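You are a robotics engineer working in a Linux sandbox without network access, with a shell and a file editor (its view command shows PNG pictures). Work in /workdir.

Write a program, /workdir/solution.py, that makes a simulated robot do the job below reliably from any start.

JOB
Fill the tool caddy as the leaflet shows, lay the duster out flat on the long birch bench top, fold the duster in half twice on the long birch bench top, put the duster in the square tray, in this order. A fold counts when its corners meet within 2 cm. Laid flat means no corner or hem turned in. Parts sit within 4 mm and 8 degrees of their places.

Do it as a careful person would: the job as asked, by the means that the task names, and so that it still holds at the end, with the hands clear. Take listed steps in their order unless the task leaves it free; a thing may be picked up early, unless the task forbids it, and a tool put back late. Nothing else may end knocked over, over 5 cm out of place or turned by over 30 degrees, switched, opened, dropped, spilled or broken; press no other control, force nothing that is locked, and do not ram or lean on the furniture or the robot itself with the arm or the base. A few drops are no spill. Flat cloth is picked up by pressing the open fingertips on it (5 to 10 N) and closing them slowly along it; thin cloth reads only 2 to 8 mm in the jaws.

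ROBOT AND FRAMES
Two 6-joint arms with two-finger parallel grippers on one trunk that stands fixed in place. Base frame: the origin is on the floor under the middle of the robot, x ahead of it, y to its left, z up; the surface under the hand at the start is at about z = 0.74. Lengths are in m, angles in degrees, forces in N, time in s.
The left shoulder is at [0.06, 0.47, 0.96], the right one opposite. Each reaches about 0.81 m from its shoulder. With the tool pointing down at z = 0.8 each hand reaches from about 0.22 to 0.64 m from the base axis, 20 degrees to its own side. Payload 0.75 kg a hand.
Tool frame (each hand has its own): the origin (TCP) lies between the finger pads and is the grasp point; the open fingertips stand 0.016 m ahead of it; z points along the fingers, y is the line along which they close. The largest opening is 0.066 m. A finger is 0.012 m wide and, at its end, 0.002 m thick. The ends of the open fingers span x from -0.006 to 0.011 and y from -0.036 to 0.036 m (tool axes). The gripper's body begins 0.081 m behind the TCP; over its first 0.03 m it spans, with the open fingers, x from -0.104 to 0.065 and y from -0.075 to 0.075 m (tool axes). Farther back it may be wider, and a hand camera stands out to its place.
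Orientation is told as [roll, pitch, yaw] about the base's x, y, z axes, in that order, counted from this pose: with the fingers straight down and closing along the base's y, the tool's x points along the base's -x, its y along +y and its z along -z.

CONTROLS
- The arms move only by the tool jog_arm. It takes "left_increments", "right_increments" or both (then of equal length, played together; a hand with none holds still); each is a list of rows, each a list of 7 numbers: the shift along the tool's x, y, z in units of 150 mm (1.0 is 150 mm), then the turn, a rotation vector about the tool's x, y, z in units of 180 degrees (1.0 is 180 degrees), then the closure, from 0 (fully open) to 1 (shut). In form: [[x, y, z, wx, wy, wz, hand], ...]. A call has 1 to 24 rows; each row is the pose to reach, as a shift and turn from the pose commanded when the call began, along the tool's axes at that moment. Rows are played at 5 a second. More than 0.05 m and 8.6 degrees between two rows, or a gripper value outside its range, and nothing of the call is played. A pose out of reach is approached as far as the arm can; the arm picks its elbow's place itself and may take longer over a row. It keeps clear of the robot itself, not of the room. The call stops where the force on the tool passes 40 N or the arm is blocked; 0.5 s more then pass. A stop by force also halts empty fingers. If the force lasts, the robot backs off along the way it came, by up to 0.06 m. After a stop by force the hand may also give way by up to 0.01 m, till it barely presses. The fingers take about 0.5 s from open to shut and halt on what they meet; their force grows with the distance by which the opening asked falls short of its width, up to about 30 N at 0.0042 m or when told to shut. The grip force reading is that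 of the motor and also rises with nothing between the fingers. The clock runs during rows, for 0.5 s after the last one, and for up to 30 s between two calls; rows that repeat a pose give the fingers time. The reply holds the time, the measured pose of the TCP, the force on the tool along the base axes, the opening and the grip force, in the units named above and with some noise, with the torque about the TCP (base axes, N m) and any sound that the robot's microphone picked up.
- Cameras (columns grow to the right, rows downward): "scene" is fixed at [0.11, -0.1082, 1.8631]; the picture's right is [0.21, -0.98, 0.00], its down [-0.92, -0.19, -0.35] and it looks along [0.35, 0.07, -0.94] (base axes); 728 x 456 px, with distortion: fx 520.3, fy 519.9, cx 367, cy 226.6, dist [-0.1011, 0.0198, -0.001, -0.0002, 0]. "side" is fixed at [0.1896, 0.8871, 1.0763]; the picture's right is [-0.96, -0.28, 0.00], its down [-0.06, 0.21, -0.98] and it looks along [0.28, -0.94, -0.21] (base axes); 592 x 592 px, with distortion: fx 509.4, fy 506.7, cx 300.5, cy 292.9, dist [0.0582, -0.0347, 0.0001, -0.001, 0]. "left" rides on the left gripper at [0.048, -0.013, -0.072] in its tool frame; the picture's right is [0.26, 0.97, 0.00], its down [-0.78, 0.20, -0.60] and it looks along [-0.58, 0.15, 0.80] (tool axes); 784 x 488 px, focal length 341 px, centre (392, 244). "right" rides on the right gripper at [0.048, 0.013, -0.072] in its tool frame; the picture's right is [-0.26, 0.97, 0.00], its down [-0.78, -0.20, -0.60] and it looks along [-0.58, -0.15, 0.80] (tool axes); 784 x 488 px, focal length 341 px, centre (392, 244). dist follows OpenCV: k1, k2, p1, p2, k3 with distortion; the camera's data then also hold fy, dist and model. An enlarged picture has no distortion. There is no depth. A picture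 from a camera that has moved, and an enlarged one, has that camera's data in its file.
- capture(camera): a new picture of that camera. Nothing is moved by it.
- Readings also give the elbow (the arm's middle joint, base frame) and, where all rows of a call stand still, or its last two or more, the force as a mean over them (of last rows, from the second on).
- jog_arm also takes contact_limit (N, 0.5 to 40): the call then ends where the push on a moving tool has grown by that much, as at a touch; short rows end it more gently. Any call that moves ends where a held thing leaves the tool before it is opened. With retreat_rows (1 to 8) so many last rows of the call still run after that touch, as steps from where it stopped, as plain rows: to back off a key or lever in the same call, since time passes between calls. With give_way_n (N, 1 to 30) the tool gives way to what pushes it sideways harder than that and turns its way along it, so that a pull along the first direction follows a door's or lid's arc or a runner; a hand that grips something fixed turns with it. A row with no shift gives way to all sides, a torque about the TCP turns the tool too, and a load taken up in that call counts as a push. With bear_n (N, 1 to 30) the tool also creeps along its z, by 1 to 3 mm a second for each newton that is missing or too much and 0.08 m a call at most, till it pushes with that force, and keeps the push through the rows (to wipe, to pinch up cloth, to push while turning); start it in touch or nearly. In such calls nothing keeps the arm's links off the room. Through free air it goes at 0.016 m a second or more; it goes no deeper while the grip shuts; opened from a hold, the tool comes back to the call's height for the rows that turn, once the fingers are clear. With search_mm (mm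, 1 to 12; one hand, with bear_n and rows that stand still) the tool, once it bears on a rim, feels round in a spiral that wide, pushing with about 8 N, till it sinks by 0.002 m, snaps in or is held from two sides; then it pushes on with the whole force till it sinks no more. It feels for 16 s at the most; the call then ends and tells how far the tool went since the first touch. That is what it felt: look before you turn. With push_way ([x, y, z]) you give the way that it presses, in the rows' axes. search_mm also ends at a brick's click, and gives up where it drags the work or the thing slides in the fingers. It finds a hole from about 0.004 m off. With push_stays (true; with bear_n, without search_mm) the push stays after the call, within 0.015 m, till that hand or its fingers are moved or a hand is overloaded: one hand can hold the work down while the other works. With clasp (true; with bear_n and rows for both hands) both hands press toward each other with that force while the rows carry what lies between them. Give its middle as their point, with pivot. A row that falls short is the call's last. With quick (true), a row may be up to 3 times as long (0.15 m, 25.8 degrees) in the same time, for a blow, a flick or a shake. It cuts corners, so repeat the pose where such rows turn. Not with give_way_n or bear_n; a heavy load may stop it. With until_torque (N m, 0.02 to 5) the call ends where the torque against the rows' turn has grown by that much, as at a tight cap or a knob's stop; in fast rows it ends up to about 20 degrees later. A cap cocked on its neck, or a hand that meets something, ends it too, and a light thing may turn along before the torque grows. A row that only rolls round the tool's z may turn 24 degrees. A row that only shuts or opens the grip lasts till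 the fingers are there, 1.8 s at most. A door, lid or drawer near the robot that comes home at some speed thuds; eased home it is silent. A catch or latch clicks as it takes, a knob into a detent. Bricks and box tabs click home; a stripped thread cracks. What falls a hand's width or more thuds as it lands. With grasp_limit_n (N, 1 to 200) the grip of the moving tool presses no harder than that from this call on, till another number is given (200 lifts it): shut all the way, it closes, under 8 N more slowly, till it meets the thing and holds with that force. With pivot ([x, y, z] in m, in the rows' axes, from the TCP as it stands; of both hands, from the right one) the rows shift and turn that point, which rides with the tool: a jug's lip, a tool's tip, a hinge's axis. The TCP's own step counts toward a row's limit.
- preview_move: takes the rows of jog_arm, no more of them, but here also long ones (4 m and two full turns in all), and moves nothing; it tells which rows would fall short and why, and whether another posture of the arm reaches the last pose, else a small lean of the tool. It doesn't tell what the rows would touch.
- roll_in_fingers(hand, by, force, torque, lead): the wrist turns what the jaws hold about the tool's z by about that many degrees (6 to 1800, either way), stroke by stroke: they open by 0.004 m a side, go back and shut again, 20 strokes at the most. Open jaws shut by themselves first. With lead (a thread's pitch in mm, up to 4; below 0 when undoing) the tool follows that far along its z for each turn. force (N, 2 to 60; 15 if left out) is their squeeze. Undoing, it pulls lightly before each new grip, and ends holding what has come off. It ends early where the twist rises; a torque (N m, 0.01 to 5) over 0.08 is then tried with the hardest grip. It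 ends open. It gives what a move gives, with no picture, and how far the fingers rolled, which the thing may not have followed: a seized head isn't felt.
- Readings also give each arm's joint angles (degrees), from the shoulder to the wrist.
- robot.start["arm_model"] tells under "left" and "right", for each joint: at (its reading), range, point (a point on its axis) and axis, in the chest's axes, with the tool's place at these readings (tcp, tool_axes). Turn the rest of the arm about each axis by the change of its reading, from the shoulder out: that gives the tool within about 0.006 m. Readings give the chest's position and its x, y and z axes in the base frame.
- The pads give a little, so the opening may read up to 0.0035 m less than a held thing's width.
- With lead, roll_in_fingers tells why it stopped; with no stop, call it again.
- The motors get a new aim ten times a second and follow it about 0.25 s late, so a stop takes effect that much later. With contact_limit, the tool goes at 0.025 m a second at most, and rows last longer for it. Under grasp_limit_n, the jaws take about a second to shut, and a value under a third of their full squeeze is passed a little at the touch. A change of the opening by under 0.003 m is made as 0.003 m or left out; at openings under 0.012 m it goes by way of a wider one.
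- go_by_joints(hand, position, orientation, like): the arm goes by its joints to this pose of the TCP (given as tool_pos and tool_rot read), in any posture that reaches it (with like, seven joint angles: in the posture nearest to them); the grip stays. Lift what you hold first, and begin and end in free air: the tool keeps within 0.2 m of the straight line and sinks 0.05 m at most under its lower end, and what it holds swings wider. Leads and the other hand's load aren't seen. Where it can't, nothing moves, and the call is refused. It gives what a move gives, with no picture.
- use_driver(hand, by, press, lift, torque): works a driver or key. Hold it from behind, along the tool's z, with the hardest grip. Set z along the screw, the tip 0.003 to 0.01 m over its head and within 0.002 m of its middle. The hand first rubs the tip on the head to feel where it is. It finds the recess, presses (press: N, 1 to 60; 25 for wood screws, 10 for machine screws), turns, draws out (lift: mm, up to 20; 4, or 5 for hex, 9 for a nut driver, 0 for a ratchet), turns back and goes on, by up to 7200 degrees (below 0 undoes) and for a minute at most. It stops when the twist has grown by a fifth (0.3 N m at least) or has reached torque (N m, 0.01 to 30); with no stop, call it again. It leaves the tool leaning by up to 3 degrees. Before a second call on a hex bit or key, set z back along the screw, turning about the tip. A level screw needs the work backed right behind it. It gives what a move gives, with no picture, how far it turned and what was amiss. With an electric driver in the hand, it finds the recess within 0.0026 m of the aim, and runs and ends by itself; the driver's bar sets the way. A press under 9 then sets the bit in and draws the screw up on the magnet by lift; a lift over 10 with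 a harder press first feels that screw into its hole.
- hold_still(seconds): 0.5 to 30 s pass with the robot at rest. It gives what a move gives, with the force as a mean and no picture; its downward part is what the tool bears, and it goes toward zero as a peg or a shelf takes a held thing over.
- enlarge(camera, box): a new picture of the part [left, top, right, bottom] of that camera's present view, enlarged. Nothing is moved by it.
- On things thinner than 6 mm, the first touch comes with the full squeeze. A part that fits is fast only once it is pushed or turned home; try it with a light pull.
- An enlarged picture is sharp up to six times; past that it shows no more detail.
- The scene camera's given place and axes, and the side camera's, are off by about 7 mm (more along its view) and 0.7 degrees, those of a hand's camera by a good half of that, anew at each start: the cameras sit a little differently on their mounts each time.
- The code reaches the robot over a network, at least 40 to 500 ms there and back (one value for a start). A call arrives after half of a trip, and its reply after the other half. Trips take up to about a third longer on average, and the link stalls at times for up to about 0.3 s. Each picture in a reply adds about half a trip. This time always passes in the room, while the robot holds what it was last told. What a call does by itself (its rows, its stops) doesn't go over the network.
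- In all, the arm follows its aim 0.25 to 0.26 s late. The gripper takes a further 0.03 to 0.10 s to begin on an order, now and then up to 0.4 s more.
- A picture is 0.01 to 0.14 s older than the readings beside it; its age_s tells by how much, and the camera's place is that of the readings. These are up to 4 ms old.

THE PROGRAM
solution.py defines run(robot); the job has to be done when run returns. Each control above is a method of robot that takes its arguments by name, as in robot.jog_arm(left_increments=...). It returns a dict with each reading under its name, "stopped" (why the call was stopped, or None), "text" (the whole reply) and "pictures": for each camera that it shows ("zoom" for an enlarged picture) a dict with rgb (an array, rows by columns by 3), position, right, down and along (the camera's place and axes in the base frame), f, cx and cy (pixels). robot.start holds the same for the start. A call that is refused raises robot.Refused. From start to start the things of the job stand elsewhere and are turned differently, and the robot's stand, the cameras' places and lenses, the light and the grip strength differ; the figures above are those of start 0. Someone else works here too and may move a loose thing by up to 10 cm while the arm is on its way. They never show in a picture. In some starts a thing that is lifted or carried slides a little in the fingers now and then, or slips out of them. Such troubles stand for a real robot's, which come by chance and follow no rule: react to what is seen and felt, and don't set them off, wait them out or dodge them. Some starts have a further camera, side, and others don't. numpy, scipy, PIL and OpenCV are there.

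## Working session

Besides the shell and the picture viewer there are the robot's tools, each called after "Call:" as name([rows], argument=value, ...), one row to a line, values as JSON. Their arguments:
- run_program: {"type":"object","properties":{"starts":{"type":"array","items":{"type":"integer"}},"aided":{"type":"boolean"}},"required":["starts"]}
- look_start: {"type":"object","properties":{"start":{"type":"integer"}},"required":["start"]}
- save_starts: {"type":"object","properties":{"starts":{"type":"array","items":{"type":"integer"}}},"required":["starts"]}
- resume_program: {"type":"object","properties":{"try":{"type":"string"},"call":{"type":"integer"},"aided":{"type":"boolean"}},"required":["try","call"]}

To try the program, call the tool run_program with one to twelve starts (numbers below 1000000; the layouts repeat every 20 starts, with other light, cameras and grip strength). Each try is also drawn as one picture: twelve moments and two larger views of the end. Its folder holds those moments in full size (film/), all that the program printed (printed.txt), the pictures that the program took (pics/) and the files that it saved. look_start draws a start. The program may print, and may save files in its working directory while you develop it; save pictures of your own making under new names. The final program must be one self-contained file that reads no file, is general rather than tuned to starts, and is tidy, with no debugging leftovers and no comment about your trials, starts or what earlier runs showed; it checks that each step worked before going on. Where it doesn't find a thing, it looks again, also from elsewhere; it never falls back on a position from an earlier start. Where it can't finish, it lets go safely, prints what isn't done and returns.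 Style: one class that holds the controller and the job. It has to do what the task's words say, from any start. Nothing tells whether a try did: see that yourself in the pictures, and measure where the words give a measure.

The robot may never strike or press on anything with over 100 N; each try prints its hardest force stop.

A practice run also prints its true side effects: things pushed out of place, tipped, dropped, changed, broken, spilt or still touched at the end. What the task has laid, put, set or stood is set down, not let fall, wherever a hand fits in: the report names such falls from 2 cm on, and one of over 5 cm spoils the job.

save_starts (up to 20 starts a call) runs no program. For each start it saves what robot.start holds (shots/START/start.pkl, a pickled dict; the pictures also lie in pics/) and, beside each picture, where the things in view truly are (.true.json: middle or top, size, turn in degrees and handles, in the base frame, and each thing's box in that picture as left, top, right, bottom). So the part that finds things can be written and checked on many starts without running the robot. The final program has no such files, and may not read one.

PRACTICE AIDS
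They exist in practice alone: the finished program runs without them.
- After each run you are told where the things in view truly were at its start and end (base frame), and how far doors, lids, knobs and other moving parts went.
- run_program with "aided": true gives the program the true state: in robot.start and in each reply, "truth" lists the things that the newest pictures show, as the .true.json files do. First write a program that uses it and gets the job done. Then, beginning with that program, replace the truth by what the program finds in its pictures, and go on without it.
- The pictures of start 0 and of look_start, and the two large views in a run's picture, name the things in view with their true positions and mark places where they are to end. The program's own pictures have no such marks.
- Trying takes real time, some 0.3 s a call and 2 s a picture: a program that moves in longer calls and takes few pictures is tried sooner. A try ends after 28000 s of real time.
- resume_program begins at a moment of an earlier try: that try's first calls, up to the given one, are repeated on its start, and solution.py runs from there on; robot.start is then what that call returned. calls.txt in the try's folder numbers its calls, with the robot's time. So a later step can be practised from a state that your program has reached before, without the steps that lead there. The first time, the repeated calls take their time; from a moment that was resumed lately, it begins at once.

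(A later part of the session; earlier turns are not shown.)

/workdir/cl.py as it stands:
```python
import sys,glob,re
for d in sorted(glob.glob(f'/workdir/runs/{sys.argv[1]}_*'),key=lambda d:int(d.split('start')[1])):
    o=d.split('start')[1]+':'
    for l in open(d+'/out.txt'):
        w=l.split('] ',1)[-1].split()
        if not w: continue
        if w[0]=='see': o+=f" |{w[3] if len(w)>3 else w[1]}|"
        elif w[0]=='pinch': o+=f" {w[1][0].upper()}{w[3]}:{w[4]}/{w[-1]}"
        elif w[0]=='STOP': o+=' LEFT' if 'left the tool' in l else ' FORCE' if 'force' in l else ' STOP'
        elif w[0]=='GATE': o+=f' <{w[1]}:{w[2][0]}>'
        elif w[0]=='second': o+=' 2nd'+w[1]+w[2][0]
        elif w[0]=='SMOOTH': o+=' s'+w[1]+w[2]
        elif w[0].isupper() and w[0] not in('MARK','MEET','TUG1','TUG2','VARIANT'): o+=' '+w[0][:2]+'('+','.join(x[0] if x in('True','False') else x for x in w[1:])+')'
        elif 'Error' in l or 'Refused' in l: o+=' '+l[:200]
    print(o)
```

```bash
cd /workdir; python cl.py 076 | cut -c1-1500; python fo.py 076
```

```text
180: |0.27| DR(0.9,0.7) R0:24/2.4 |0.32| DR(1.1,0.8) R2:28/1.9 |0.5| SP(1.9,0.9,0.0) L2:32/1.9 R3:19/2.0 |0.64| SP(2.2,0.9,1.0) L2:22/1.6 R3:18/3.3 |0.94| SL(20) |0.93| s03 |0.93| s30 |0.95| FE(2.7) L2:4/1.5 R3:8/1.6 |0.46| |0.46| SP(2.6,0.8,0.6) L1:16/1.6 R0:27/1.2 |0.98| SL(18) |0.98| s22 |0.98| LEFT L1:46/1.3 R0:33/0.0 |0.98| L1:42/1.3 R0:42/1.9 |0.96| L1:41/1.3 R0:30/1.8 |0.5| |0.49| |0.49| PA(fold_away) R3:32/2.1 |0.26| |0.26| |0.28| FA(fold_across) |0.28| DR(0.9,0.7) R3:5/0.0 R2:8/2.6 |0.25| DR(1.1,0.9) R2:172/1.6 |0.22| DR(1.2,0.8) R1:5/1.6 |0.3| DR(1.0,0.8) R3:13/2.2 |0.32| SP(1.7,0.6,0.8) L3:89/1.6 R2:95/1.6 |0.55| |0.55| SP(2.8,0.8,0.9) L0:9/1.6 R1:15/1.6 |0.89| s12 |0.88| s03 |0.96| s11 |0.96| |0.98| L0:46/1.5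 R1:33/1.6 |0.51| |0.5| |0.5| FA(fold_away) |0.5| SP(2.6,0.9,0.6) LEFT L3:3/1.8 R1:23/1.6
182: |0.25| DR(0.6,0.3) R1:30/7.4 |0.53| SP(1.9,0.9,0.0) L1:22/1.5 R2:31/1.9 |0.52| |0.52| SP(2.7,0.8,0.8) L2:21/0.0 R3:24/1.5 LEFT L2:19/8.5 |0.98| L2:38/1.9 R3:38/1.9 |0.95| FORCE L2:38/1.5 R3:25/1.9 FORCE FORCE FORCE FORCE FORCE |0.48| |0.49| |0.49| PA(fold_away) |0.49| R0:47/2.2 |0.26| |0.26| |0.27| FA(fold_across) |0.27| DR(0.9,0.8) R1:8/1.9 |0.58| SP(1.8,0.9,0.0) LEFT L0:26/1.9 R3:87/1.9 |0.51| |0.51| SP(2.6,0.8,0.6) L1:15/1.5 R2:17/0.0 LEFT R2:19/8.1 |0.93| SL(18) |0.92| FE(2.3) L1:6/1.5 R2:23/1.5 |0.59| |0.59| SP(2.5,0.7,0.8) L0:22/1.5 R3:19/1.9 |0.97| SL(19) |0.98| LEFT L0:40/1.5 R3:39/1.5 |0.49| |0.5| |0.5| FA(fold_away) |0.5| SP(2.8,0.7,0.9) L0:15/1.5 R3:13/0.7 LEFT |0.51| SP(2.9,1.0,0.8) L1:114/0.0 R2:125/1.9 L1:102/1.9 |0.49| SP(2.1,0.4,0.6) L0:10/1.5 R3:25/1.5 |0.97| s00 |0.97| LEFT L0:35/1.5 R3:39/1.5 |0.46| |0.47| |0.5| FA(fold_away) |0.5| DR(1.1,0.8) R1:20/1.9
183: |0.29| DR(1.0,0.8) R2:24/2.2 |0.41| SP(1.7,0.8,0.0) LEFT L2:24/1.9 R1:23/1.9 |0.73| SP(2.2,0.7,1.0) L3:13/2.2 R0:21/1.9 |0.85| SL(69) |0.94| s00 |0.95| s22 |0.95| s23 |0.95| FE(2.4) LEFT L3:18/1.5 R0:14/1.5 |0.54| |0.54| SP(2.7,1.0,0.5) L2:13/1.6 R1:14/1.9 |0.9| SL(39) |0.88| s12 |0.9| s03 |0.97| |0.98| L2:37/9.3 R1:39/6.6 LEFT |0.9| FA(fold_away) |0.9| s03 |0.91| s10 |0.91| s12 |0.91| s01 |0.92| FE(2.1) L2:9/1.3 R1:21/1.8 LEFT |0.45| |0.45| DR(0.8,0.4) R0:24/3.3 |0.38| SP(1.8,0.4,0.4) L0:29/1.6 R2:55/3.4 |0.45| SP(1.5,0.2,0.3) L0:42/1.8 R3:18/1.6 LEFT |0.39| DR(1.3,1.0) R1:20/2.2 |0.54| SP(1.6,1.0,0.0) LEFT L1:23/10.3 R2:34/1.9 |0.43| |0.43| SP(2.7,1.0,0.7) L2:21/8.3 R3:15/1.9 |0.94| SL(53) |0.95| s11 |0.95| s22 |0.95| SP(2.8,1.0,0.8) L2:15/0.0 R1:15/3.4 LEFT L2:10/5.1 |0.98| SL(55) |0.96| LEFT L2:19/1.8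 R1:31/1.6 |0.49| |0.5| |0.51| FA(fold_away) |0.51| SP(2.5,1.0,0.8) L3:9/1.9 R0:21/1.6
184: |0.26| DR(0.9,0.7) R2:31/1.8 |0.43| SP(2.1,0.7,0.3) LEFT L2:28/3.4 R1:51/2.2 |0.53| DR(0.9,0.7) R3:19/0.0 R3:28/1.9 |0.45| SP(2.3,0.7,0.2) L3:8/0.8 R2:94/2.4 |0.72| FE(0.7) L3:6/1.0 R2:80/2.0 |0.46| s22 |0.46| SP(2.5,0.7,0.7) LEFT L0:19/1.3 R1:22/1.7 |0.95| SL(15) |0.96| LEFT L0:37/1.4 R1:28/1.6 |0.97| L0:30/1.8 R1:33/1.6 |0.48| |0.51| |0.51| PA(fold_away) |0.49| R2:44/2.5 |0.24| |0.26| |0.26| PA(fold_across) R2:167/2.0 |0.24| PA(put_away) DO() |0.24| |0.24| DR(0.9,0.8) R2:20/1.8 |0.38| DR(1.1,0.8) R0:21/2.3 |0.4| SP(2.0,0.8,0.0) L0:18/0.8 R3:46/3.6 |0.48| |0.48| SP(2.1,0.3,0.8) L0:23/1.6 R2:17/2.8 |0.97| L3:38/1.6 R2:36/1.6 |0.5| |0.51| |0.51| PA(fold_away) |0.5| R1:31/1.9 |0.27| |0.26| |0.27| FA(fold_across) |0.27| DR(1.1,0.9) R3:5/2.0 |0.38| SP(1.8,0.9,0.0) L2:26/1.7 R3:27/1.8
185: |0.25| DR(0.7,0.6) R2:28/2.2 |0.29| DR(1.2,1.0) R0:24/2.0 |0.45| SP(1.9,1.0,0.0) LEFT L0:15/2.2 R3:75/2.0 |0.31| DR(1.2,1.0) R0:7/2.2 |0.35| SP(2.3,1.0,0.0) LEFT L0:10/1.8 R3:81/1.8 |0.51| SP(1.4,1.0,0.4) L0:17/1.1 R1:29/1.5 LEFT |0.31| DR(0.9,0.7) R3:26/1.8 |0.35| SP(1.5,0.7,0.8) L3:7/1.8 R1:18/1.5 |0.4| SP(1.5,0.7,0.8) L3:6/0.0 R2:6/1.5 L3:10/0.0 |0.43| DR(0.9,0.7) R2:10/2.2 |0.36| DR(1.7,0.9) R0:19/1.8 |0.51| SP(1.2,0.9,0.0) LEFT L0:23/1.8 R3:70/1.8 |0.58| SP(1.9,0.9,1.0) LEFT L0:18/1.5 R1:21/1.5 |0.71| SP(1.8,0.5,0.9) LEFT L3:17/1.5 R2:19/1.5 |0.95| s00 |0.94| |0.96| L3:17/1.8 R2:39/1.8 |0.49| |0.48| |0.48| PA(fold_away) |0.5| R2:41/4.0 |0.26| |0.25| |0.26| FA(fold_across) |0.26| DR(0.7,0.6) R0:15/0.0 R0:13/10.3 |0.48| SP(1.9,0.6,0.1) L1:20/1.1 R2:72/2.0 |0.71| DR(0.7,0.8) R0:26/2.2 |0.37| SP(2.1,0.8,0.3) L0:31/2.2 R2:19/1.8
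186: [266 444s 576r] find_caddy:673 < follow_caddy:680 < survey:896 < survey:56 < fill_caddy:1111 < main:15 < go:41 RuntimeError('the caddy was not found')

187: |0.27| DR(0.8,0.6) R1:30/1.8 |0.53| SP(1.8,0.9,0.0) LEFT L1:16/1.4 R2:27/1.8 |0.6| |0.6| SP(3.0,0.9,1.0) L2:16/1.0 R3:19/1.8 |0.98| s00 |0.98| LEFT L2:37/0.0 R3:31/1.8 |0.98| L2:43/1.8 R3:26/1.8 |0.48| |0.49| |0.48| FA(fold_away) |0.48| SP(2.4,0.6,0.7) L1:12/2.4 R0:20/1.4 |0.99| LEFT L2:42/1.8 R3:41/1.8 |0.5| |0.5| |0.5| PA(fold_away) R0:46/2.1 |0.26| |0.28| |0.28| FA(fold_across) |0.28| DR(-0.0,0.3) R0:94/1.8 |0.4| SP(1.3,0.7,0.8) L0:7/0.0 R2:8/1.8 LEFT L0:6/1.8 |0.48| DR(1.1,0.9) R3:20/1.8 |0.49| SP(2.1,0.9,0.0) LEFT L3:29/1.4 R0:98/1.4 |0.65| DR(1.0,0.9) R2:26/2.1 |0.31| DR(1.0,0.9) R2:33/1.8 |0.34| SP(2.1,0.9,0.0) L2:44/1.8 R3:116/1.8 |0.64| SP(2.2,1.0,0.1) LEFT L3:20/1.4 R0:34/2.1 |0.95| SL(28) |0.94| s11 |0.94| s22 |0.94| FE(2.4) LEFT L3:15/1.0 R0:11/0.7 |0.58| |0.58| SP(2.1,0.8,0.3) L2:17/1.4 R1:33/1.4
189: |0.24| DR(0.6,0.6) R2:7/2.1 |0.44| SP(1.6,0.7,0.0) LEFT L2:24/1.5 R3:82/1.9 |0.59| SP(1.5,0.7,0.7) L2:8/1.5 R1:18/1.7 |0.98| SL(40) |0.98| L2:31/1.7 R1:37/1.7 |0.5| |0.5| |0.5| PA(fold_away) R1:55/2.1 |0.26| |0.25| |0.25| PA(fold_across) LEFT R3:172/2.1 |0.25| PA(put_away) DO() |0.25| |0.25| DR(0.7,0.7) R0:24/1.9 |0.32| DR(1.1,0.8) R2:9/1.9 |0.4| SP(1.8,0.8,0.9) L2:14/1.9 R1:18/0.0 LEFT R1:20/1.7 |0.73| FE(1.1) L2:19/1.9 R1:32/1.7 |0.46| |0.46| DR(1.1,1.0) R3:19/1.7 |0.44| SP(2.3,1.0,0.0) L3:2/2.1 R0:62/6.3 |0.65| SP(2.2,1.0,0.9) LEFT L3:13/0.0 R0:20/1.5 L3:8/4.0 |0.93| SL(43) |0.93| s03 |0.93| s22 |0.93| s30 |0.95| s23 |0.94| FE(2.4) LEFT LEFT L3:16/1.5 R0:19/0.0 LEFT R0:15/1.9 TR(RuntimeError('the,duster,was,not,found'))
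191: |0.24| DR(0.6,0.5) R2:27/1.7 |0.35| SP(1.1,0.5,0.2) L2:39/1.7 R1:19/1.7 |0.87| SL(44) |0.9| s03 |0.9| s00 |0.9| FE(2.0) LEFT L2:26/1.7 R1:17/1.7 |0.46| s22 s33 |0.47| DR(0.8,0.7) R3:18/1.4 |0.37| SP(1.6,0.7,0.8) L3:11/1.4 R1:13/1.7 |0.35| SP(1.1,0.7,1.0) L3:9/1.1 R2:21/1.7 |0.77| DR(0.9,0.9) R1:20/0.0 LEFT R1:26/1.7 |0.51| SP(2.0,0.9,0.0) L1:21/1.7 R2:61/2.5 |0.44| s22 |0.45| SP(2.9,0.5,0.8) LEFT L2:5/0.0 R3:20/0.0 LEFT LEFT L2:15/1.7 R3:26/1.7 |0.94| SL(52) |0.93| s03 |0.93| s30 |0.94| s12 |0.94| s21 |0.93| FE(2.4) L2:19/1.4 R3:27/1.4 |0.5| |0.5| SP(2.6,0.8,0.8) L1:25/1.7 R0:13/0.6 |0.94| SL(51) |0.87| s12 |0.87| s03 |0.87| s21 |0.89| s30 |0.9| FE(2.4) L1:18/0.0 R0:9/1.1 LEFT L1:17/1.1 |0.42| |0.42| SP(2.7,0.8,0.6) L2:12/2.0 R3:19/2.0 |0.95| SL(50) |0.94| s03 |0.94| s33 |0.94| s30 |0.96| |0.96| L2:44/1.4 R3:33/1.4 |0.46| |0.46| |0.46| FA(fold_away) |0.46| SP(2.6,0.6,0.9) L1:9/1.7 R3:21/1.7
193: |0.27| DR(1.1,0.9) R2:33/1.7 |0.51| SP(1.9,0.9,0.0) L2:26/2.2 R1:14/1.2 |0.67| |0.67| SP(2.9,0.9,1.0) L3:3/0.0 R0:16/0.0 LEFT LEFT L3:16/1.2 R0:15/1.7 |0.89| s12 |0.97| s00 |0.97| |0.98| LEFT L3:38/1.7 R0:43/1.4 |0.5| |0.49| |0.49| PA(fold_away) R1:41/2.4 |0.25| |0.25| |0.24| FA(fold_across) |0.24| DR(0.5,0.4) R1:15/9.4 |0.31| DR(1.1,0.8) R2:16/1.9 |0.35| DR(1.3,0.8) R0:35/2.4 |0.37| SP(1.6,0.0,0.8) L0:101/1.9 R2:24/1.7 |0.48| DR(1.0,0.8) R1:21/1.7 |0.45| SP(1.9,0.8,0.1) L1:28/1.2 R2:86/1.7 |0.58| SP(1.3,0.8,0.5) L1:15/0.0 R2:43/1.7 L1:14/1.7 |0.43| DR(1.1,0.8) LEFT R0:23/1.9 |0.37| SP(1.4,0.8,0.4) L0:17/1.7 R1:71/1.9 |0.55| SP(2.1,0.8,0.8) LEFT L0:21/9.1 R3:13/8.4 |0.93| SL(13) |0.92| s11 |0.92| s23 |0.93| FE(2.4) L0:22/1.4 R3:23/1.7 |0.6| s33
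194: [231 386s 465r] find_caddy:673 < follow_caddy:680 < survey:896 < survey:56 < fill_caddy:1111 < main:15 < go:41 RuntimeError('the caddy was not found')

198: |0.28| DR(0.8,0.6) R1:21/1.9 |0.44| SP(1.3,0.6,0.0) L1:24/2.2 R2:36/1.9 |0.51| |0.51| SP(2.8,0.9,1.0) LEFT L0:14/8.4 R3:22/1.6 |1.0| SL(34) |0.98| LEFT L0:20/0.0 R3:35/0.0 |0.97| L0:30/1.6 R3:38/1.9 |0.97| L0:29/1.6 R3:39/2.2 |0.49| |0.5| |0.5| PA(fold_away) |0.51| R2:52/2.2 |0.26| |0.27| |0.27| PA(fold_across) LEFT R0:168/2.2 |0.25| PA(put_away) DO() |0.25| |0.25| DR(1.0,0.8) R0:17/2.4 |0.59| SP(1.9,0.9,0.0) L2:28/2.4 R3:39/2.4 |0.67| FE(0.9) L2:21/3.8 R3:49/1.9 |0.42| |0.42| SP(2.8,0.9,0.8) LEFT L1:8/1.6 R0:19/1.1 |0.83| SL(43) |0.88| s03 |0.88| s00 |0.88| s22 |0.89| s33 |0.89| s30 |0.89| DR(0.5,0.7) R1:20/1.9 |0.63| SP(1.7,0.7,0.0) LEFT L1:20/8.4 R0:80/2.4 |0.61| SP(0.8,0.7,0.2) LEFT L1:16/0.0 R2:20/0.0 L1:17/1.6 R2:22/2.7 |0.81| SP(1.5,0.3,1.0) L1:28/3.5 R0:12/1.9 |0.87| SL(45) |0.88| s12 |0.88| s03 |0.96| s00 |0.97| s30 |0.96| FE(2.7) L1:7/1.9 R0:26/1.4 |0.44| |0.44| SP(2.4,0.8,0.6) LEFT L2:7/1.6 R3:16/0.0 R3:10/1.9 |0.88| SL(46) |0.88| s12 |0.97| s11 |0.97| FE(2.5) LEFT L2:9/1.9 R3:28/1.6 |0.44| s33 |0.45| DR(1.3,1.0) R1:17/1.9 |0.36| SP(1.9,1.0,0.3) L1:17/1.6 R0:19/1.9 |0.5| s22

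180/364 fold L-288,29,-2 R-290,35,-9 [294 296 296 291] [4 2 5 5] [4 4]
180/378 hems [14 25] fold L-294,15,-3 R-288,12,-6 [289 292 294 295] [3 2 4 5] [2 1]
180/394 hems [14 22] u [159 147] d [0 2] adv [25 19] u2 [147 133] raw1 L0,-3,10 R13,-5,-1 pre1 L1,-1,8 R12,-4,-1 [298 146 289 149] [3 4 4 4] [3 3] PASS
      hem 25 289 u 155 adv 30 u2 133 raw2 33 pre2 25 (2,-2,1 -2,-25,-3 -11,-3,5) fold_a 26 (2,-3,1 -3,-26,-2 -8,-4,2) [152 152 169 150] [12 8 5 7] [26] [152 152 169 150] [12 8 5 7] [26 7] FAIL
180/622 hems [9 7] u [156 145] d [3 5] adv [21 16] u2 [147 132] raw1 L-5,-3,9 R13,-18,0 pre1 L-5,-6,9 R14,-18,0 [299 148 297 150] [5 4 14 5] [4 10] FAIL
182/328 hems [10 28] fold L-285,-6,-9 R-288,-6,3 [296 287 290 292] [6 5 3 2] [1 -0]
182/343 hems [17 18] u [162 138] d [6 -4] adv [25 14] u2 [151 130] raw1 L-6,1,12 R-1,-8,17 pre1 L-4,-1,7 R7,-5,14 [301 146 291 147] [5 4 4 4] [3 3] PASS
      hem 32 298 u 156 adv 30 u2 139 raw2 23 pre2 20 (-4,-3,1 3,-12,0 -7,0,13) fold_a 22 (-4,-3,1 5,-12,0 -6,1,14) [156 152 161 151] [19 5 6 5] [17] [156 152 161 151] [19 5 6 5] [17 6] FAIL
182/554 hems [5 14] u [148 146] d [5 4] adv [14 14] u2 [133 146] raw1 L27,6,-8 R-9,-17,9 pre1 L29,4,-9 R-5,-6,2 [301 150 295 149] [4 6 4 12] [14 5] FAIL
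182/670 hems [23 16] u [142 150] d [10 6] adv [11 17] u2 [134 136] raw1 L-54,-5,18 R-42,-9,28 pre1 L6,6,3 R-45,-12,4 [307 148 296 154] [5 6 9 17] [20 11] FAIL
183/376 hems [26 13] fold L-255,2,5 R-283,-5,9 [278 289 291 274] [13 7 6 10] [10 7] FAIL
183/610 hems [8 12] u [143 149] d [-1 9] adv [11 16] u2 [139 141] raw1 L11,40,18 R-31,9,18 pre1 L25,41,0 R-25,14,12 [300 151 305 150] [5 4 13 21] [29 23] FAIL
184/363 hems [8 25] fold L-280,-27,-19 R-286,-30,-1 [294 292 294 298] [2 10 4 12] [8 -0]
184/380 hems [10 17] u [149 142] d [11 6] adv [14 11] u2 [149 141] raw1 L-5,-1,-14 R0,-4,19 pre1 L-2,4,-1 R6,-3,10 [299 149 296 149] [2 2 5 2] [9 5] PASS
      hem 27 299 u 153 adv 27 u2 135 raw2 21 pre2 15 (-3,3,0 -3,-5,0 -4,6,10) fold_a 18 (-2,3,0 -5,-5,-1 0,8,10) [147 154 152 153] [8 6 3 7] [15] PASS
      put_aw 19 (-3,2,0 -8,-1,1 -1,13,12) [139 144 149 145] [6 4 2 3] [15] PASS
184/570 hems [14 14] u [162 145] d [6 -4] adv [26 18] u2 [144 131] raw1 L-9,0,8 R13,-10,-1 pre1 L-11,0,10 R12,-7,0 [299 149 288 146] [4 6 7 5] [9 5] PASS
      hem 34 299 u 156 adv 31 u2 138 raw2 37 pre2 40 (-12,-2,4 -13,-27,0 -9,10,15) fold_a 41 (-11,-1,4 -10,-26,2 -4,13,12) [145 153 173 151] [4 11 2 7] [38] [145 153 173 151] [4 11 2 7] [38 3] FAIL
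185/502 hems [21 18] u [147 142] d [12 6] adv [12 11] u2 [140 118] raw1 L-69,24,-5 R-74,3,16 pre1 L-74,26,0 R-71,10,14 [300 145 284 146] [4 3 6 6] [7 6] PASS
      hem 34 297 u 149 adv 22 u2 141 raw2 83 pre2 88 (-69,18,-3 -76,-3,-3 12,5,1) fold_a 90 (-70,19,-4 -77,-1,-4 13,6,0) [147 154 148 160] [6 6 4 12] [9] [147 154 148 160] [6 6 4 12] [9 3] FAIL
187/318 fold L-285,1,-1 R-286,-4,-7 [297 293 292 292] [5 8 6 4] [6 3]
187/332 hems [20 22] u [145 152] d [6 8] adv [14 20] u2 [143 147] raw1 L-37,4,33 R-33,-11,-7 pre1 L-14,-1,17 R9,-9,15 [296 147 292 139] [10 5 10 7] [23 6] FAIL
187/418 hems [14 19] u [163 156] d [4 4] adv [31 29] u2 [144 145] raw1 L-3,-1,3 R10,-5,7 pre1 L-3,-2,0 R10,-4,8 [302 150 295 150] [4 5 5 7] [4 3] PASS
      hem 28 296 u 149 adv 22 u2 134 raw2 18 pre2 23 (-2,-3,0 20,-8,1 -2,-11,6) [164 155 153 166] [29 6 5 6] [18] [164 155 153 166] [29 6 5 6] [5 4] FAIL
189/286 hems [21 14] u [151 163] d [3 7] adv [22 30] u2 [140 146] raw1 L8,8,11 R4,-8,0 pre1 L9,8,8 R3,-9,0 [296 149 293 149] [4 2 4 6] [5 5] PASS
      hem 30 293 u 147 adv 19 u2 131 raw2 17 pre2 17 (9,4,2 2,-11,2 5,-6,4) [152 151 147 147] [5 2 3 6] [4] PASS
      put_aw 18 (4,3,4 -10,-8,3 -6,-4,6) [145 146 153 149] [5 1 4 8] [5] PASS
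191/699 hems [0 4] u [133 133] d [6 -0] adv [8 8] u2 [132 133] raw1 L-10,-1,14 R4,-5,8 pre1 L-8,-2,6 R7,-4,7 [300 144 297 133] [3 3 7 5] [8 5] FAIL
193/302 hems [8 12] u [167 144] d [12 -5] adv [29 18] u2 [152 132] raw1 L-2,6,1 R8,-2,3 pre1 L-2,2,1 R8,-1,1 [301 147 291 147] [5 5 3 3] [4 1] PASS
      hem 25 291 u 139 adv 14 u2 123 raw2 43 pre2 36 (-2,2,1 -3,4,6 -14,25,21) fold_a 33 (-2,3,1 -4,5,12 -10,27,17) [150 152 140 149] [4 6 5 4] [38] [150 152 140 149] [4 6 5 4] [38 8] FAIL
198/297 fold L-283,5,-2 R-292,-9,1 [291 295 295 289] [9 2 6 9] [8 2]
198/311 hems [7 24] fold L-285,-14,-1 R-287,-25,6 [295 291 294 293] [8 7 6 8] [8 1]
198/326 hems [20 19] u [148 146] d [5 5] adv [14 15] u2 [146 141] raw1 L-12,0,19 R10,-8,10 pre1 L-6,1,10 R11,-8,7 [300 150 296 146] [3 5 7 4] [5 6] PASS
      hem 32 300 u 165 adv 40 u2 136 raw2 23 pre2 18 (-5,-2,3 7,-10,0 -2,-9,15) [153 151 149 154] [11 3 2 3] [6] PASS
      put_aw 12 (-6,2,3 4,-1,2 2,1,12) [144 144 150 149] [9 1 4 3] [4] PASS
```

```bash
cd /workdir; tail -8 runs/076_start186/out.txt | cut -c1-400; tail -5 runs/076_start194/out.txt | cut -c1-400; cat parts/30_parts.py
```

```text
[222 378s 468r] survey red:IN blu:IN bla:IN yel:IN dro:IN pun:1 [0.485, 0.13, 0.766] -90.0
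[222 378s 468r] plan punch True ('punch', 'left', np.float64(0.1))
[226 385s 478r] hover punch 0.52 [ 1.   0.1 -0.1  0.   0.   0. ]
[238 404s 508r] held punch 0.49 [ 2.3 -1.9 -0.9  7.2 10.7 16.1]
[238 404s 508r] rings [ 0  7 18  9 24] [ 0.1  0.3 -0.2]
[238 404s 508r] over foot [ 3.4 -0.9 35.4] est-true [ 2.1  0.1 -2.7] tilt 0.9 1 yaw -59.0 F [1.7, -2.7, 3.3]
[248 417s 532r] lowered -1.0 foot [ 1.9 -0.5 -1. ] est-true [ 2.1  0.5 -3.1] tilt 1.6 0 yaw -59.0 F [0.7, -1.4, 3.5]
[266 444s 576r] find_caddy:673 < follow_caddy:680 < survey:896 < survey:56 < fill_caddy:1111 < main:15 < go:41 RuntimeError('the caddy was not found')
[200 342s 416r] held punch 0.46 [ 1.2 -1.3  0.8 13.1 13.7  5.9]
[200 342s 416r] rings [ 0 12 17  9 23] [-0.1 -0.1  0.3]
[200 342s 416r] over foot [ 0.4 -0.8 35.4] est-true [ 1.3  0.  -1.6] tilt 1.3 0 yaw -60.0 F [1.3, -0.2, 2.0]
[213 358s 431r] lowered -1.4 foot [ 0.7 -0.6 -1.4] est-true [ 1.4  0.1 -1.4] tilt 1.0 1 yaw -60.0 F [-1.6, 3.3, 3.6]
[231 386s 465r] find_caddy:673 < follow_caddy:680 < survey:896 < survey:56 < fill_caddy:1111 < main:15 < go:41 RuntimeError('the caddy was not found')

    # ---- Seeing the parts ----

    def match(self, view, name, poses, blur):
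        """For each pose, how well the part's silhouette and colour changes lie on edges of a picture."""
        if blur not in view.blurred:
            view.blurred[blur] = cv2.GaussianBlur(view.shades, (0, 0), 0.7 * blur)
        shape = self.shapes[name]
        eyes = np.einsum("ki,kij->kj", view.pose[:3, 3] - poses[:, :3, 3], poses[:, :3, :3])
        front = eyes @ shape.normals.T > (shape.middles * shape.normals).sum(1)
        which, border = np.nonzero(front[:, shape.own] & np.where(front[:, shape.beyond], shape.differ,
                                                                 shape.convex))
        points = shape.ends[border] @ poses[which, :3, :3].transpose(0, 2, 1) + poses[which, None, :3, 3]
        sunk = points[:, 0, 2] < self.floor(poses[:, :3, 3])[which] - 0.004
        ends = project(view, points)
        along = ends[:, 1] - ends[:, 0]
        inward = unit(along[:, ::-1] * [1, -1])
        inner, outer, deep, beyond = (
            sample(image, ends.mean(1) + way * inward) for image, way in (
                (view.blurred[blur], blur), (view.blurred[blur], -blur),
                (view.shades, blur + 2), (view.shades, -blur - 2)))
        contrast = np.nan_to_num(length((inner - outer) * [1, 1, 0.6]))
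        materials = shape.materials[border]
        fits = (0.15 + 0.85 * likeness(deep, materials)) * (1 - 0.6 * likeness(beyond, materials))
        aslant = np.minimum(length(unit(eyes)[:, :2]) / 0.45, 1) ** 2
        weights = length(along) * np.where(shape.differ[border], aslant[which] + 0.01, 1) * ~sunk
        return (np.bincount(which, weights * fits * contrast / (contrast + 0.15), len(poses))
                / (np.bincount(which, weights, len(poses)) + 1e-6))

    def refine(self, view, name, pose, pivot, doubt, rounds):
        """Improve a part's pose by a random search within six doubts, told in the frame `pivot`."""
        scale = view.focal[0] / length(view.pose[:3, 3] - pose[:3, 3])
        inside = np.linalg.inv(pivot) @ pose
        best, spread = np.zeros(6), np.eye(6)
        for left in range(rounds - 1, -1, -1):
            blur = int(np.clip(scale * max(doubt[:3]) * (left / rounds) ** 2, 1, 10))
            trials = self.chance.multivariate_normal(best, spread, 64)
            poses = pivot @ np.array([nudge(trial * doubt) for trial in trials]) @ inside
            scores = self.match(view, name, poses, blur) - 0.002 * length(trials) ** 2
            steps = trials[np.argsort(-scores)[:10]] - best
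            best, spread = best + steps.mean(0), 0.3 * spread + 0.07 * steps.T @ steps
        pose = pivot @ nudge(best * doubt) @ inside
        return Record(pose=pose, score=self.match(view, name, pose[None], 2)[0])

    def refine_resting(self, view, name, pose, shift, rounds=9):
        """Improve the pose of a part that can only slide and turn on what it rests on."""
        angle = 0.09 if name == "dropper" or pose[2, 2] < 0.7 else 0.0
        return self.refine(view, name, pose, frame(carry(pose, 0.03 * UP)),
                           np.array([shift, shift, 0.0003, 0, 0, angle]), rounds)

    def locate(self, view, name, low, high, lying):
        """The best places for a standing or a lying part between two corners of a picture."""
        shape, dropper = self.shapes[name], name == "dropper"
        mark, material = (0.04, "teal") if name == "punch" else (0.06, name.split()[0])
        spots = ground(low, high, 0, 0.003).reshape(-1, 3)
        spots[:, 2] = self.floor(spots) + (shape.radius if lying else mark)
        fits = likeness(sample(view.shades, project(view, spots)), MATERIALS["white" if dropper else material])
        spots = spots[np.argsort(-fits)[:np.clip((fits > 0.4).sum(), 5, 2500)]]
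        poses = np.array([frame(spot - mark * axes[:, 2], axes) for axes in [
            turn(yaw * DEGREE * UP) @ turn([0, -np.pi / 2 * lying, 0])
            for yaw in (range(0, 360, 15) if lying else range(0, 90, 15) if dropper else [0])]
            for spot in spots])
        blur = int(np.clip(0.0025 * view.focal[0] / length(view.pose[:3, 3] - spots[0]), 2, 10))
        scores = np.concatenate([self.match(view, name, poses[first:first + 1000], blur)
                                 for first in range(0, len(poses), 1000)])
        found = []
        for _ in range(3):
            pose = poses[scores.argmax()]
            found.append(self.refine_resting(view, name, pose, 0.002))
            scores[length(poses[:, :3, 3] - pose[:3, 3]) < 0.015] = 0
        return found

    def seat(self, name):
        return frame(self.hole(name) - HOLE_DEPTH * UP, self.caddy[:3, :3])

    def seated(self, name):
        return name in self.parts and length(self.parts[name][:3, 3] - self.seat(name)[:3, 3]) < 0.006

    def find_part(self, view, name, low, high):
        """The part's pose: where it was last seen if it is still there, else wherever it shows best."""
        found = []
        if name in self.parts:
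            pose = self.seat(name) if self.seated(name) else self.parts[name]
            found.append(self.refine_resting(view, name, pose, 0.002))
            found[0].score += 0.12
        if not found or found[0].score < 0.5:
            found += self.locate(view, name, low, high, False) + self.locate(view, name, low, high, True)
        ranks = [(seen.score - 0.1 * sum(length(seen.pose[:3, 3] - spot) < 0.03 for spot in self.letdowns), seen.pose)
                 for seen in found if seen.score > 0.27]
        return max(ranks, key=lambda rank: rank[0])[1] if ranks else None

    def survey(self):
        """Find the parts round the board, looking farther and from elsewhere for lost ones."""
        self.park(*HANDS)
        self.follow_caddy()
        found, reach = {}, (0.19, 0.25)
        for view, *corners in self.sights(self.board[:2, 3] - reach, self.board[:2, 3] + reach, 0.07):
            poses = {name: self.find_part(view, name, *corners) for name in PARTS if name not in found}
            found.update({name: pose for name, pose in poses.items() if pose is not None})
            if len(found) == len(PARTS):
                break
        self.parts = found
```

```bash
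cd /workdir; sed -n '/def find_caddy/,$p' parts/20_camera.py; grep -n "def sights" -A32 parts/20_camera.py; sed -n '/def release/,$p' parts/40_caddy.py; ls runs/076_start194/pics | tail -12
```

```text
    def find_caddy(self):
        """Find the caddy in the scene camera's picture, and tell what was seen of its rings."""
        for sight in self.sights((0.2, -0.6), (0.72, 0.6)):
            _, caddy, _ = self.search_caddy(*sight, np.arange(0, 360, 4) * DEGREE, 0.002)
            near = caddy[:2, 3] - 0.12, caddy[:2, 3] + 0.12
            view = self.look_down(*near)
            _, self.caddy, rough = self.search_caddy(
                view, *near, heading(caddy[:, 0]) + np.arange(-6, 7) * DEGREE, 0.002)
            seen = self.fit_rings(view, rough)
            if seen and (seen.rings > 8).sum() >= 3:
                return seen
        raise RuntimeError("the caddy was not found")

    def follow_caddy(self):
        """Look whether the caddy still stands where it did, and find it anew if not; tells if it had moved."""
        before, seated = self.caddy, list(filter(self.seated, PARTS))
        seen = self.fit_rings(self.look_down(before[:2, 3] - 0.12, before[:2, 3] + 0.12), doubt=(0.02, 0.02))
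        if not seen or (seen.rings > 8).sum() < 3:
            seen = self.find_caddy()
        caddy, eye = seen.view.pose @ np.linalg.inv(seen.pose), seen.view.pose[:3, 3]
        sight = caddy[:3, 3] - eye
        caddy = frame(eye + sight * (CADDY_TOP - eye[2]) / sight[2], turn(heading(caddy[:, 0]) * UP))
        moved = max(length(self.hole(name, caddy) - self.hole(name, before)) for name in HOLES)
        self.say('caddy', round(moved * 1000, 1), seen.rings)
        self.caddy = caddy if moved > 0.003 else before
        if moved > 0.003:
            self.parts.update({name: self.seat(name) for name in seated})
            self.find_board()
        return moved > 0.003

    def balance(self, view):
        """Take the colour cast out of a camera's pictures, and the scene's dimness, going by the grey board."""
        points = carry(self.board, ground(-0.45 * BOARD, 0.45 * BOARD, 0, 0.005))
        colours = sample(view.shades, project(view, points)).reshape(-1, 3)
        grey = colours[(length(colours[:, :2] - GREY[:2]) < 0.2) & (colours[:, 2] > 4.4)]
        if len(grey) > 100:
            self.casts[view.camera] += (np.median(grey, 0) - GREY) * (1, 1, view.camera == "scene")

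    def find_rectangle(self, view, low, high, size, height, yaws):
        """The pose of a grey or bluish rectangle on the wooden bench; None if there is none."""
        cell = 0.0025
        grid = ground(low, high, height, cell)
        colours = sample(view.shades, project(view, grid))
        bluish = colours[..., 1] - colours[..., 0]
        bluish = np.nan_to_num(np.clip((bluish - np.nanpercentile(bluish, 35) - 0.25) / 0.1, -1, 1))
        offsets = np.moveaxis(np.mgrid[-85:86, -85:86], 0, -1) * cell
        best = (0.9, None)
        for yaw in yaws:
            out = (np.abs(offsets @ turn(yaw * UP)[:2, :2]) - size[:2] / 2).max(-1)
            inner, outer = (out < 0) & (out > -0.012), (out > 0) & (out < 0.012)
            scores = cv2.filter2D(bluish, -1, np.float32(inner / inner.sum() - outer / outer.sum()),
                                  borderType=cv2.BORDER_CONSTANT)
            if scores.max() > best[0]:
                best = (scores.max(), frame(grid.reshape(-1, 3)[scores.argmax()], turn(yaw * UP)))
        return best[1]

    def find_board(self):
        for view, *corners in self.sights(self.caddy[:2, 3] - 0.33, self.caddy[:2, 3] + (0.2, 0.33)):
            self.board = self.find_rectangle(view, *corners, BOARD - 0.01, BOARD_TOP,
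                                             heading(self.caddy[:, 0]) + np.arange(-12, 13) * DEGREE)
            if self.board is not None:
                return self.balance(view)
        raise RuntimeError("the caddy's board was not found")

    def find_tray(self):
        self.park(*HANDS)
        for sight in self.sights((0.15, -0.85), (0.75, self.board[1, 3] - 0.15)):
            tray = self.find_rectangle(*sight, TRAY, BENCH + 0.02, np.arange(-45, 45, 1.5) * DEGREE)
            if tray is not None:
                self.tray = tray
            if self.tray is not None:  # The duster may hide a tray that was seen before.
                return self.choose_ground()
        raise RuntimeError("the tray was not found")

    def viewpoint(self, hand, target, axes, distance):
        """The tool pose with these axes from which its camera sees a target above the fingers."""
        sight = unit(np.array([-0.27, -0.12 * SIDE[hand], 0.95]))
        return frame(target - axes @ (distance * sight + HAND_CAMERA), axes)

    def calibration_poses(self, hand, count):
        """Poses that see the caddy steeply from within reach and differ as much as they can."""
        middle = self.caddy[:3, 3]
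        poses = [self.viewpoint(hand, middle, pointing(*DEGREE * np.array(angles)), distance)
                 for *angles, distance in product(SIDE[hand] * np.arange(-40, 121, 20),
                                                  range(-9, 45, 6), (-18, 0, 18), (0.21, 0.25, 0.3))]
        poses = [pose for pose in poses if pose[2, 3] > 0.895 and self.slack(hand, pose) > 0.03
                 and carry(pose, (-0.12, 0, -0.11))[0] < middle[0] + 0.16]
        slants = np.arccos([unit(carry(pose, HAND_CAMERA) - middle)[2] for pose in poses])
        poses = [pose for pose, slant in zip(poses, slants)
                 if slant < max(40 * DEGREE, slants.min() + 14 * DEGREE)]
        joints = np.array([self.inverse(hand, pose) for pose in poses]) * [2, 2, 1, 2, 2, 0.7]
        chosen = [length(joints - joints.mean(0)).argmin()]
        while len(chosen) < min(count, len(poses)):
            chosen.append(length(joints[:, None] - joints[chosen]).min(1).argmax())
        chosen[1:7] = sorted(chosen[1:7], key=lambda index: joints[index, 5])
        return [poses[index] for index in chosen]

    def calibrate(self, hand):
        """Learn the arm's joint offsets and its camera's mount by looking at the caddy."""
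        count = 0
        for pose in self.calibration_poses(hand, 16):
            self.move({hand: self.route(hand, pose, 0.9)})
            view = self.look(hand)
            seen = self.fit_rings(view) if count > 2 else None
            if not seen:
                middle = self.caddy[:2, 3]
                yaws = heading(self.caddy[:, 0]) + np.arange(-12, 13, 2) * DEGREE
                *_, rough = self.search_caddy(view, middle - 0.16, middle + 0.16, yaws, 0.005)
                seen = self.fit_rings(view, rough) if len(rough) >= 3 else None
            if seen and (seen.rings > 8).sum() >= 3:
                self.sightings.append(seen)
                self.adjust()
                count += 1
                if count == 1:
                    self.balance(view)
            if count == 7:
                break
        if count < 3:
            raise RuntimeError(f"the {hand} hand's camera did not see the caddy")

    def prepare(self):
        """Calibrate arms and cameras on the caddy, once more if it was moved meanwhile."""
        for left in (2, 1, 0):
            self.park(*HANDS)
            self.sightings = [self.find_caddy()]
            self.adjust()
            self.find_board()
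            try:
                for hand in HANDS:
                    self.calibrate(hand)
                    self.park(hand)
            except RuntimeError:
                if not left:
                    raise
                continue
            if not self.follow_caddy():
                break
        self.find_board()
        self.find_tray()
37:    def sights(self, low, high, growth=0.0):
38-        """Pictures of a growing part of the bench, with its corners: three from above, then one from each hand."""
39-        middle = at_height(np.add(low, high) / 2, BENCH)
40-        for more in (0, growth, 3 * growth):
41-            corners = np.maximum(np.subtract(low, more), (STAND[0] + 0.05 if growth else 0, -1)), np.add(high, more)
42-            yield self.look_down(*corners), *corners
43-        for hand in HANDS:
44-            pose = self.viewpoint(hand, middle, pointing(self.outward(hand, middle), 15 * DEGREE), 0.38)
45-            self.travel({hand: self.eased(hand, pose)}, 0.97, 0.03)
46-            view = self.look(hand)
47-            self.park(hand)
48-            yield view, *corners
49-
50-    def search_caddy(self, view, low, high, yaws, leeway):
51-        """Seek the pattern of rings and dark holes on the level of the caddy's top.
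52-
53-        Tells how well it matches, the caddy's pose, and where each ring was seen.
54-        """
55-        cell = 0.0015
56-        grid = ground(low, high, CADDY_TOP, cell)
57-        plan = sample(view.shades, project(view, grid))
58-        plan = np.where(np.isnan(plan), np.float32([*WOOD, 5.0]), plan)
59-        dark = cv2.filter2D(plan[..., 2], -1, annulus(0.020, 0.024, cell) - annulus(0, 0.009, cell))
60-        marks = {name: 0.15 * np.clip(dark, 0, 0.8) for name in HOLES}
61-        for name, (radius, tint) in RINGS.items():
62-            tinted = plan[..., :2] @ np.float32(np.array(tint) / np.dot(tint, tint))
63-            ridge = annulus(radius - 0.0015, radius + 0.0015, cell)
64-            sides = (annulus(radius + 0.004, radius + 0.007, cell), annulus(0, radius - 0.004, cell))
65-            marks[name] = marks[name] + np.minimum(*[cv2.filter2D(tinted, -1, ridge - side)
66-                                                     for side in sides]).clip(0, 0.3)
67-        width = 2 * round(leeway / cell) + 1
68-        spread = {name: cv2.dilate(mark, np.ones((width, width))) + 0.1 * mark
69-                  for name, mark in marks.items()}
    def release(self, plan):
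        self.set_opening([plan.hand], plan.width + 0.012, 3)
        self.move({plan.hand: self.eased(plan.hand, shifted(self.pose(plan.hand), 0.065 * UP))}, stride=0.015)

    def stand(self, plan):
        """Stand the held part upright at the plan's goal."""
        hand = plan.hand
        self.move({hand: self.route(hand, self.tool_for(plan, 0.025), 0.9)}, stride=0.025)
        if self.holds(plan):
            self.check('stand', plan)
            self.lower(hand, plan.held[:3, 3], plan.goal[:3, 3] - 0.003 * UP, 0.003)
            self.check('stood', plan)

    def plan_aside(self, name):
        """A plan to stand the part where it can be taken better, or else a part that is in its way."""
        here = self.parts[name][:3, 3]
        apart = {other: length(pose[:3, 3] - here) for other, pose in self.parts.items() if not self.seated(other)}
        plans = (self.plan_transfer(other, [spot for spot in self.free_spots(other)
                                            if other == name or length(spot[:3, 3] - here) > 0.08], LEANS)
                 for other in sorted(apart, key=apart.get) if apart[other] < 0.07)
        return next(filter(None, plans), None)

    def fit_part(self, name, replans=2):
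        """One attempt to put a part in its hole, or else to make that easier."""
        direct = self.parts[name][2, 2] > 0.7 and self.plan_transfer(name, [self.seat(name)], range(0, 33, 4))
        plan = direct or self.plan_aside(name)
        self.say('plan', name, bool(direct), plan and (plan.name, plan.hand, round(plan.cost, 1)))
        if plan is None:
            return self.letdowns.append(self.parts.pop(name)[:3, 3])
        self.park(*set(HANDS) - {plan.hand})
        seen = self.hover(plan)
        if seen is None:
            self.letdowns.append(self.parts.pop(plan.name)[:3, 3])
        elif length(seen[:3, 3] - self.parts[plan.name][:3, 3]) > 0.012:
            self.parts[plan.name] = seen
            if replans:
                return self.fit_part(name, replans - 1)
        elif self.pick(plan, seen):
            if not direct:
                self.stand(plan)
            elif not self.insert(plan) and self.holds(plan):
                plan.goal = self.parts[name]
                self.stand(plan)
            self.parts[plan.name] = plan.goal
        self.release(plan)

    def fill_caddy(self):
        attempts = dict.fromkeys(PARTS, 0)
        while True:
            self.survey()
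            name = next((name for name in PARTS if not self.seated(name)), None)
            if name is None:
                return
            attempts[name] += 1
            if attempts[name] > 8:
                raise RuntimeError(f"the {name} " + ("did not go in" if name in self.parts else "was not found"))
            if name in self.parts:
                self.fit_part(name)
257_zoom.json
257_zoom.png
258_zoom.json
258_zoom.png
260_left.json
260_left.png
262_zoom.json
262_zoom.png
265_right.json
265_right.png
267_zoom.json
267_zoom.png
```

```bash
cd /workdir; sed -n '/def search_caddy/,/def find_caddy/p' parts/20_camera.py | sed -n '20,200p'; for r in 186 194; do grep -E "caddy|survey" runs/076_start$r/out.txt | cut -c1-120; done; ls runs/076_start194/pics | tail -18 | grep png; ls runs/076_start186/pics | tail -26 | grep png
```

```text
                  for name, mark in marks.items()}
        best = (-1.0, None)
        for yaw in yaws:
            steps = {name: np.round(turn([0, 0, yaw])[:2, :2] @ hole / cell).astype(int)
                     for name, hole in HOLES.items()}
            total = sum(np.roll(spread[name], -step, (0, 1)) for name, step in steps.items())
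            if total.max() > best[0]:
                middle = np.unravel_index(total.argmax(), total.shape)
                best = (total.max(), frame(grid[middle], turn([0, 0, yaw])))
        seen = {}
        for name in RINGS:
            near = length(grid - self.hole(name, best[1])) < 1.5 * leeway + 0.002
            if near.any() and marks[name][near].max() > 0.15:
                seen[name] = grid[near][marks[name][near].argmax()]
        return best[0], best[1], seen

    def hole(self, name, caddy=None):
        return carry(self.caddy if caddy is None else caddy, (*HOLES[name], 0))

    def fit_rings(self, view, rough=None, doubt=(0.03, 0.1)):
        """Where the caddy's rings say that the camera is; None if too little of them shows."""
        spokes = np.tile(circle(36), (len(RINGS), 1)) @ self.caddy[:3, :3].T
        points = np.concatenate([self.hole(name) + radius * spokes[:36]
                                 for name, (radius, _) in RINGS.items()])
        tints = np.repeat([tint for _, tint in RINGS.values()], 36, 0)
        rows = np.arange(len(points))
        change = np.zeros(6)
        if rough:
            middles = np.array([self.hole(name) for name in rough])
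            pixels = project(view, list(rough.values()))
            change = least_squares(lambda six: np.r_[
                (project(view, middles, view.pose @ nudge(six)) - pixels).ravel(),
                six[:3] / 0.008, six[3:] / 0.05], change, loss="soft_l1", f_scale=2).x
        for span in (0.005, 0.004, 0.003, 0.003):
            pose = view.pose @ nudge(change)
            radii = np.r_[np.linspace(-span, span, 25), span + 0.0005, span + 0.001]
            pixels = project(view, points[:, None] + radii[:, None] * spokes[:, None], pose)
            colours = sample(view.shades, pixels)[..., :2]
            wood = colours[:, 24:].mean(1)
            colours = np.nan_to_num(colours[:, :25] - wood[:, None])
            share = (colours * tints[:, None]).sum(-1) / (tints ** 2).sum(-1)[:, None]
            peak = share.max(1)
            ridge = np.clip(share - 0.5 * peak[:, None], 0, None)
            stray = length(colours[rows, share.argmax(1)] - peak[:, None] * tints)
            good = ((peak > 0.25) & (stray < 0.35 * peak + 0.05) & (ridge[:, 0] + ridge[:, -1] == 0)
                    & (length(wood - WOOD) < 0.33) & (length(np.ptp(pixels, axis=1)) > 3))
            if good.sum() < (24 if doubt[0] > 0.01 else 9):
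                return None
            found = (ridge[good, :, None] * pixels[good, :25]).sum(1) / ridge[good].sum(1)[:, None]
            along = (project(view, points + 0.001 * np.cross(UP, spokes), pose)
                     - project(view, points, pose))[good]
            across = unit(along[:, ::-1] * [-1, 1])
            fit = least_squares(lambda six: np.r_[
                ((project(view, points[good], view.pose @ nudge(six)) - found) * across).sum(1),
                0.3 * six / np.repeat(doubt, 3)], change, loss="soft_l1", f_scale=0.3)
            change = fit.x
        if np.median(np.abs(fit.fun)) > 0.6:
            return None
        return Record(view=view, rings=good.reshape(len(RINGS), -1).sum(1),
                      pose=np.linalg.inv(self.caddy) @ view.pose @ nudge(change),
                      spread=0.09 * np.linalg.inv(fit.jac.T @ fit.jac))

    def adjust(self):
        """Fit joint offsets, camera mounts and the caddy's place to all sightings of its rings."""
        play = np.diag(np.repeat([0.0007, 0.002], 3) ** 2)
        weights = [np.linalg.cholesky(np.linalg.inv(
            seen.spread + play * (1 if seen.view.camera in HANDS else 0.01))).T
            for seen in self.sightings]
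        doubt = np.r_[np.tile(DEGREE * np.array([1.2, 1.2, 1.2, 3, 3, 3]), 2),
                      np.tile(np.repeat([0.003, 0.005], 3), 2),
                      [0.006, 0.006, 0.01, 0.01, 0.01, 0.01], [1, 1, 1]]

        def misses(values):
            self.offsets = dict(zip(HANDS, values[:12].reshape(2, 6)))
            self.mounts = dict(zip(HANDS + ("scene",), values[12:30].reshape(3, 6)))
            self.caddy = frame(at_height(values[30:], CADDY_TOP), turn(values[32] * UP))
            return np.concatenate([values / doubt] + [
                weight @ difference(self.caddy @ seen.pose, self.camera_pose(seen.view))
                for seen, weight in zip(self.sightings, weights)])

        values = np.concatenate([*self.offsets.values(), *self.mounts.values(),
                                 self.caddy[:2, 3], [heading(self.caddy[:, 0])]])
        fit = least_squares(misses, values, loss="soft_l1", f_scale=2, x_scale=np.minimum(doubt, 0.02),
                            ftol=1e-4)
        return misses(fit.x)[len(doubt):].reshape(-1, 6)

    def find_caddy(self):
[36 69s 81r] caddy 0.1 [36 36 33 36 36]
[39 69s 87r] caddy 0.1 [36 36 35 36 36]
[40 69s 123r] survey red:1 blu:lie2 bla:0 yel:2 dro:1 pun:1 [0.485, 0.13, 0.766] -90.0
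[69 129s 196r] caddy 0.0 [10 36 31 36 36]
[70 129s 197r] survey red:IN blu:lie2 bla:0 yel:2 dro:1 pun:1 [0.485, 0.13, 0.766] -90.0
[91 176s 256r] caddy 0.0 [11 36 32 36 36]
[92 176s 258r] survey red:IN blu:1 bla:0 yel:2 dro:1 pun:1 [0.485, 0.13, 0.766] -90.0
[126 229s 309r] caddy 0.0 [11 16 35 36 36]
[127 229s 311r] survey red:IN blu:IN bla:0 yel:2 dro:1 pun:1 [0.485, 0.13, 0.766] -90.0
[156 278s 351r] caddy 0.4 [10 16 16 36 36]
[157 278s 353r] survey red:IN blu:IN bla:IN yel:2 dro:1 pun:1 [0.485, 0.13, 0.766] -90.0
[189 327s 412r] caddy 0.4 [11 16 15 11 36]
[190 327s 414r] survey red:IN blu:IN bla:IN yel:IN dro:1 pun:1 [0.485, 0.13, 0.766] -90.0
[221 378s 467r] caddy 0.4 [10 16 16 10 36]
[222 378s 468r] survey red:IN blu:IN bla:IN yel:IN dro:IN pun:1 [0.485, 0.13, 0.766] -90.0
[266 444s 576r] find_caddy:673 < follow_caddy:680 < survey:896 < survey:56 < fill_caddy:1111 < main:15 < go:41 RuntimeEr
[38 70s 79r] caddy 0.1 [36 36 11 36 36]
[41 70s 84r] caddy 0.1 [36 36 14 36 36]
[42 70s 122r] survey red:1 blu:2 bla:1 yel:2 dro:1 pun:1 [0.485, 0.18, 0.766] -90.0
[71 132s 175r] caddy 0.1 [15 36 15 36 36]
[72 132s 176r] survey red:IN blu:2 bla:1 yel:2 dro:1 pun:1 [0.485, 0.18, 0.766] -90.0
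[99 178s 215r] caddy 0.2 [13 14 13 36 36]
[100 178s 216r] survey red:IN blu:IN bla:1 yel:2 dro:1 pun:1 [0.485, 0.18, 0.766] -90.0
[126 224s 269r] caddy 0.2 [14 14  6 36 36]
[127 224s 270r] survey red:IN blu:IN bla:IN yel:2 dro:1 pun:1 [0.485, 0.18, 0.766] -90.0
[155 269s 333r] caddy 0.5 [14 14  8 13 36]
[156 269s 334r] survey red:IN blu:IN bla:IN yel:IN dro:1 pun:1 [0.485, 0.18, 0.766] -90.0
[183 316s 383r] caddy 0.4 [13 12  8 14 36]
[184 316s 385r] survey red:IN blu:IN bla:IN yel:IN dro:IN pun:1 [0.485, 0.18, 0.766] -90.0
[231 386s 465r] find_caddy:673 < follow_caddy:680 < survey:896 < survey:56 < fill_caddy:1111 < main:15 < go:41 RuntimeEr
254_zoom.png
255_zoom.png
256_zoom.png
257_zoom.png
258_zoom.png
260_left.png
262_zoom.png
265_right.png
267_zoom.png
262_left.png
275_left.png
290_zoom.png
291_zoom.png
292_zoom.png
293_zoom.png
294_zoom.png
295_zoom.png
296_zoom.png
298_left.png
301_zoom.png
303_right.png
305_zoom.png
```

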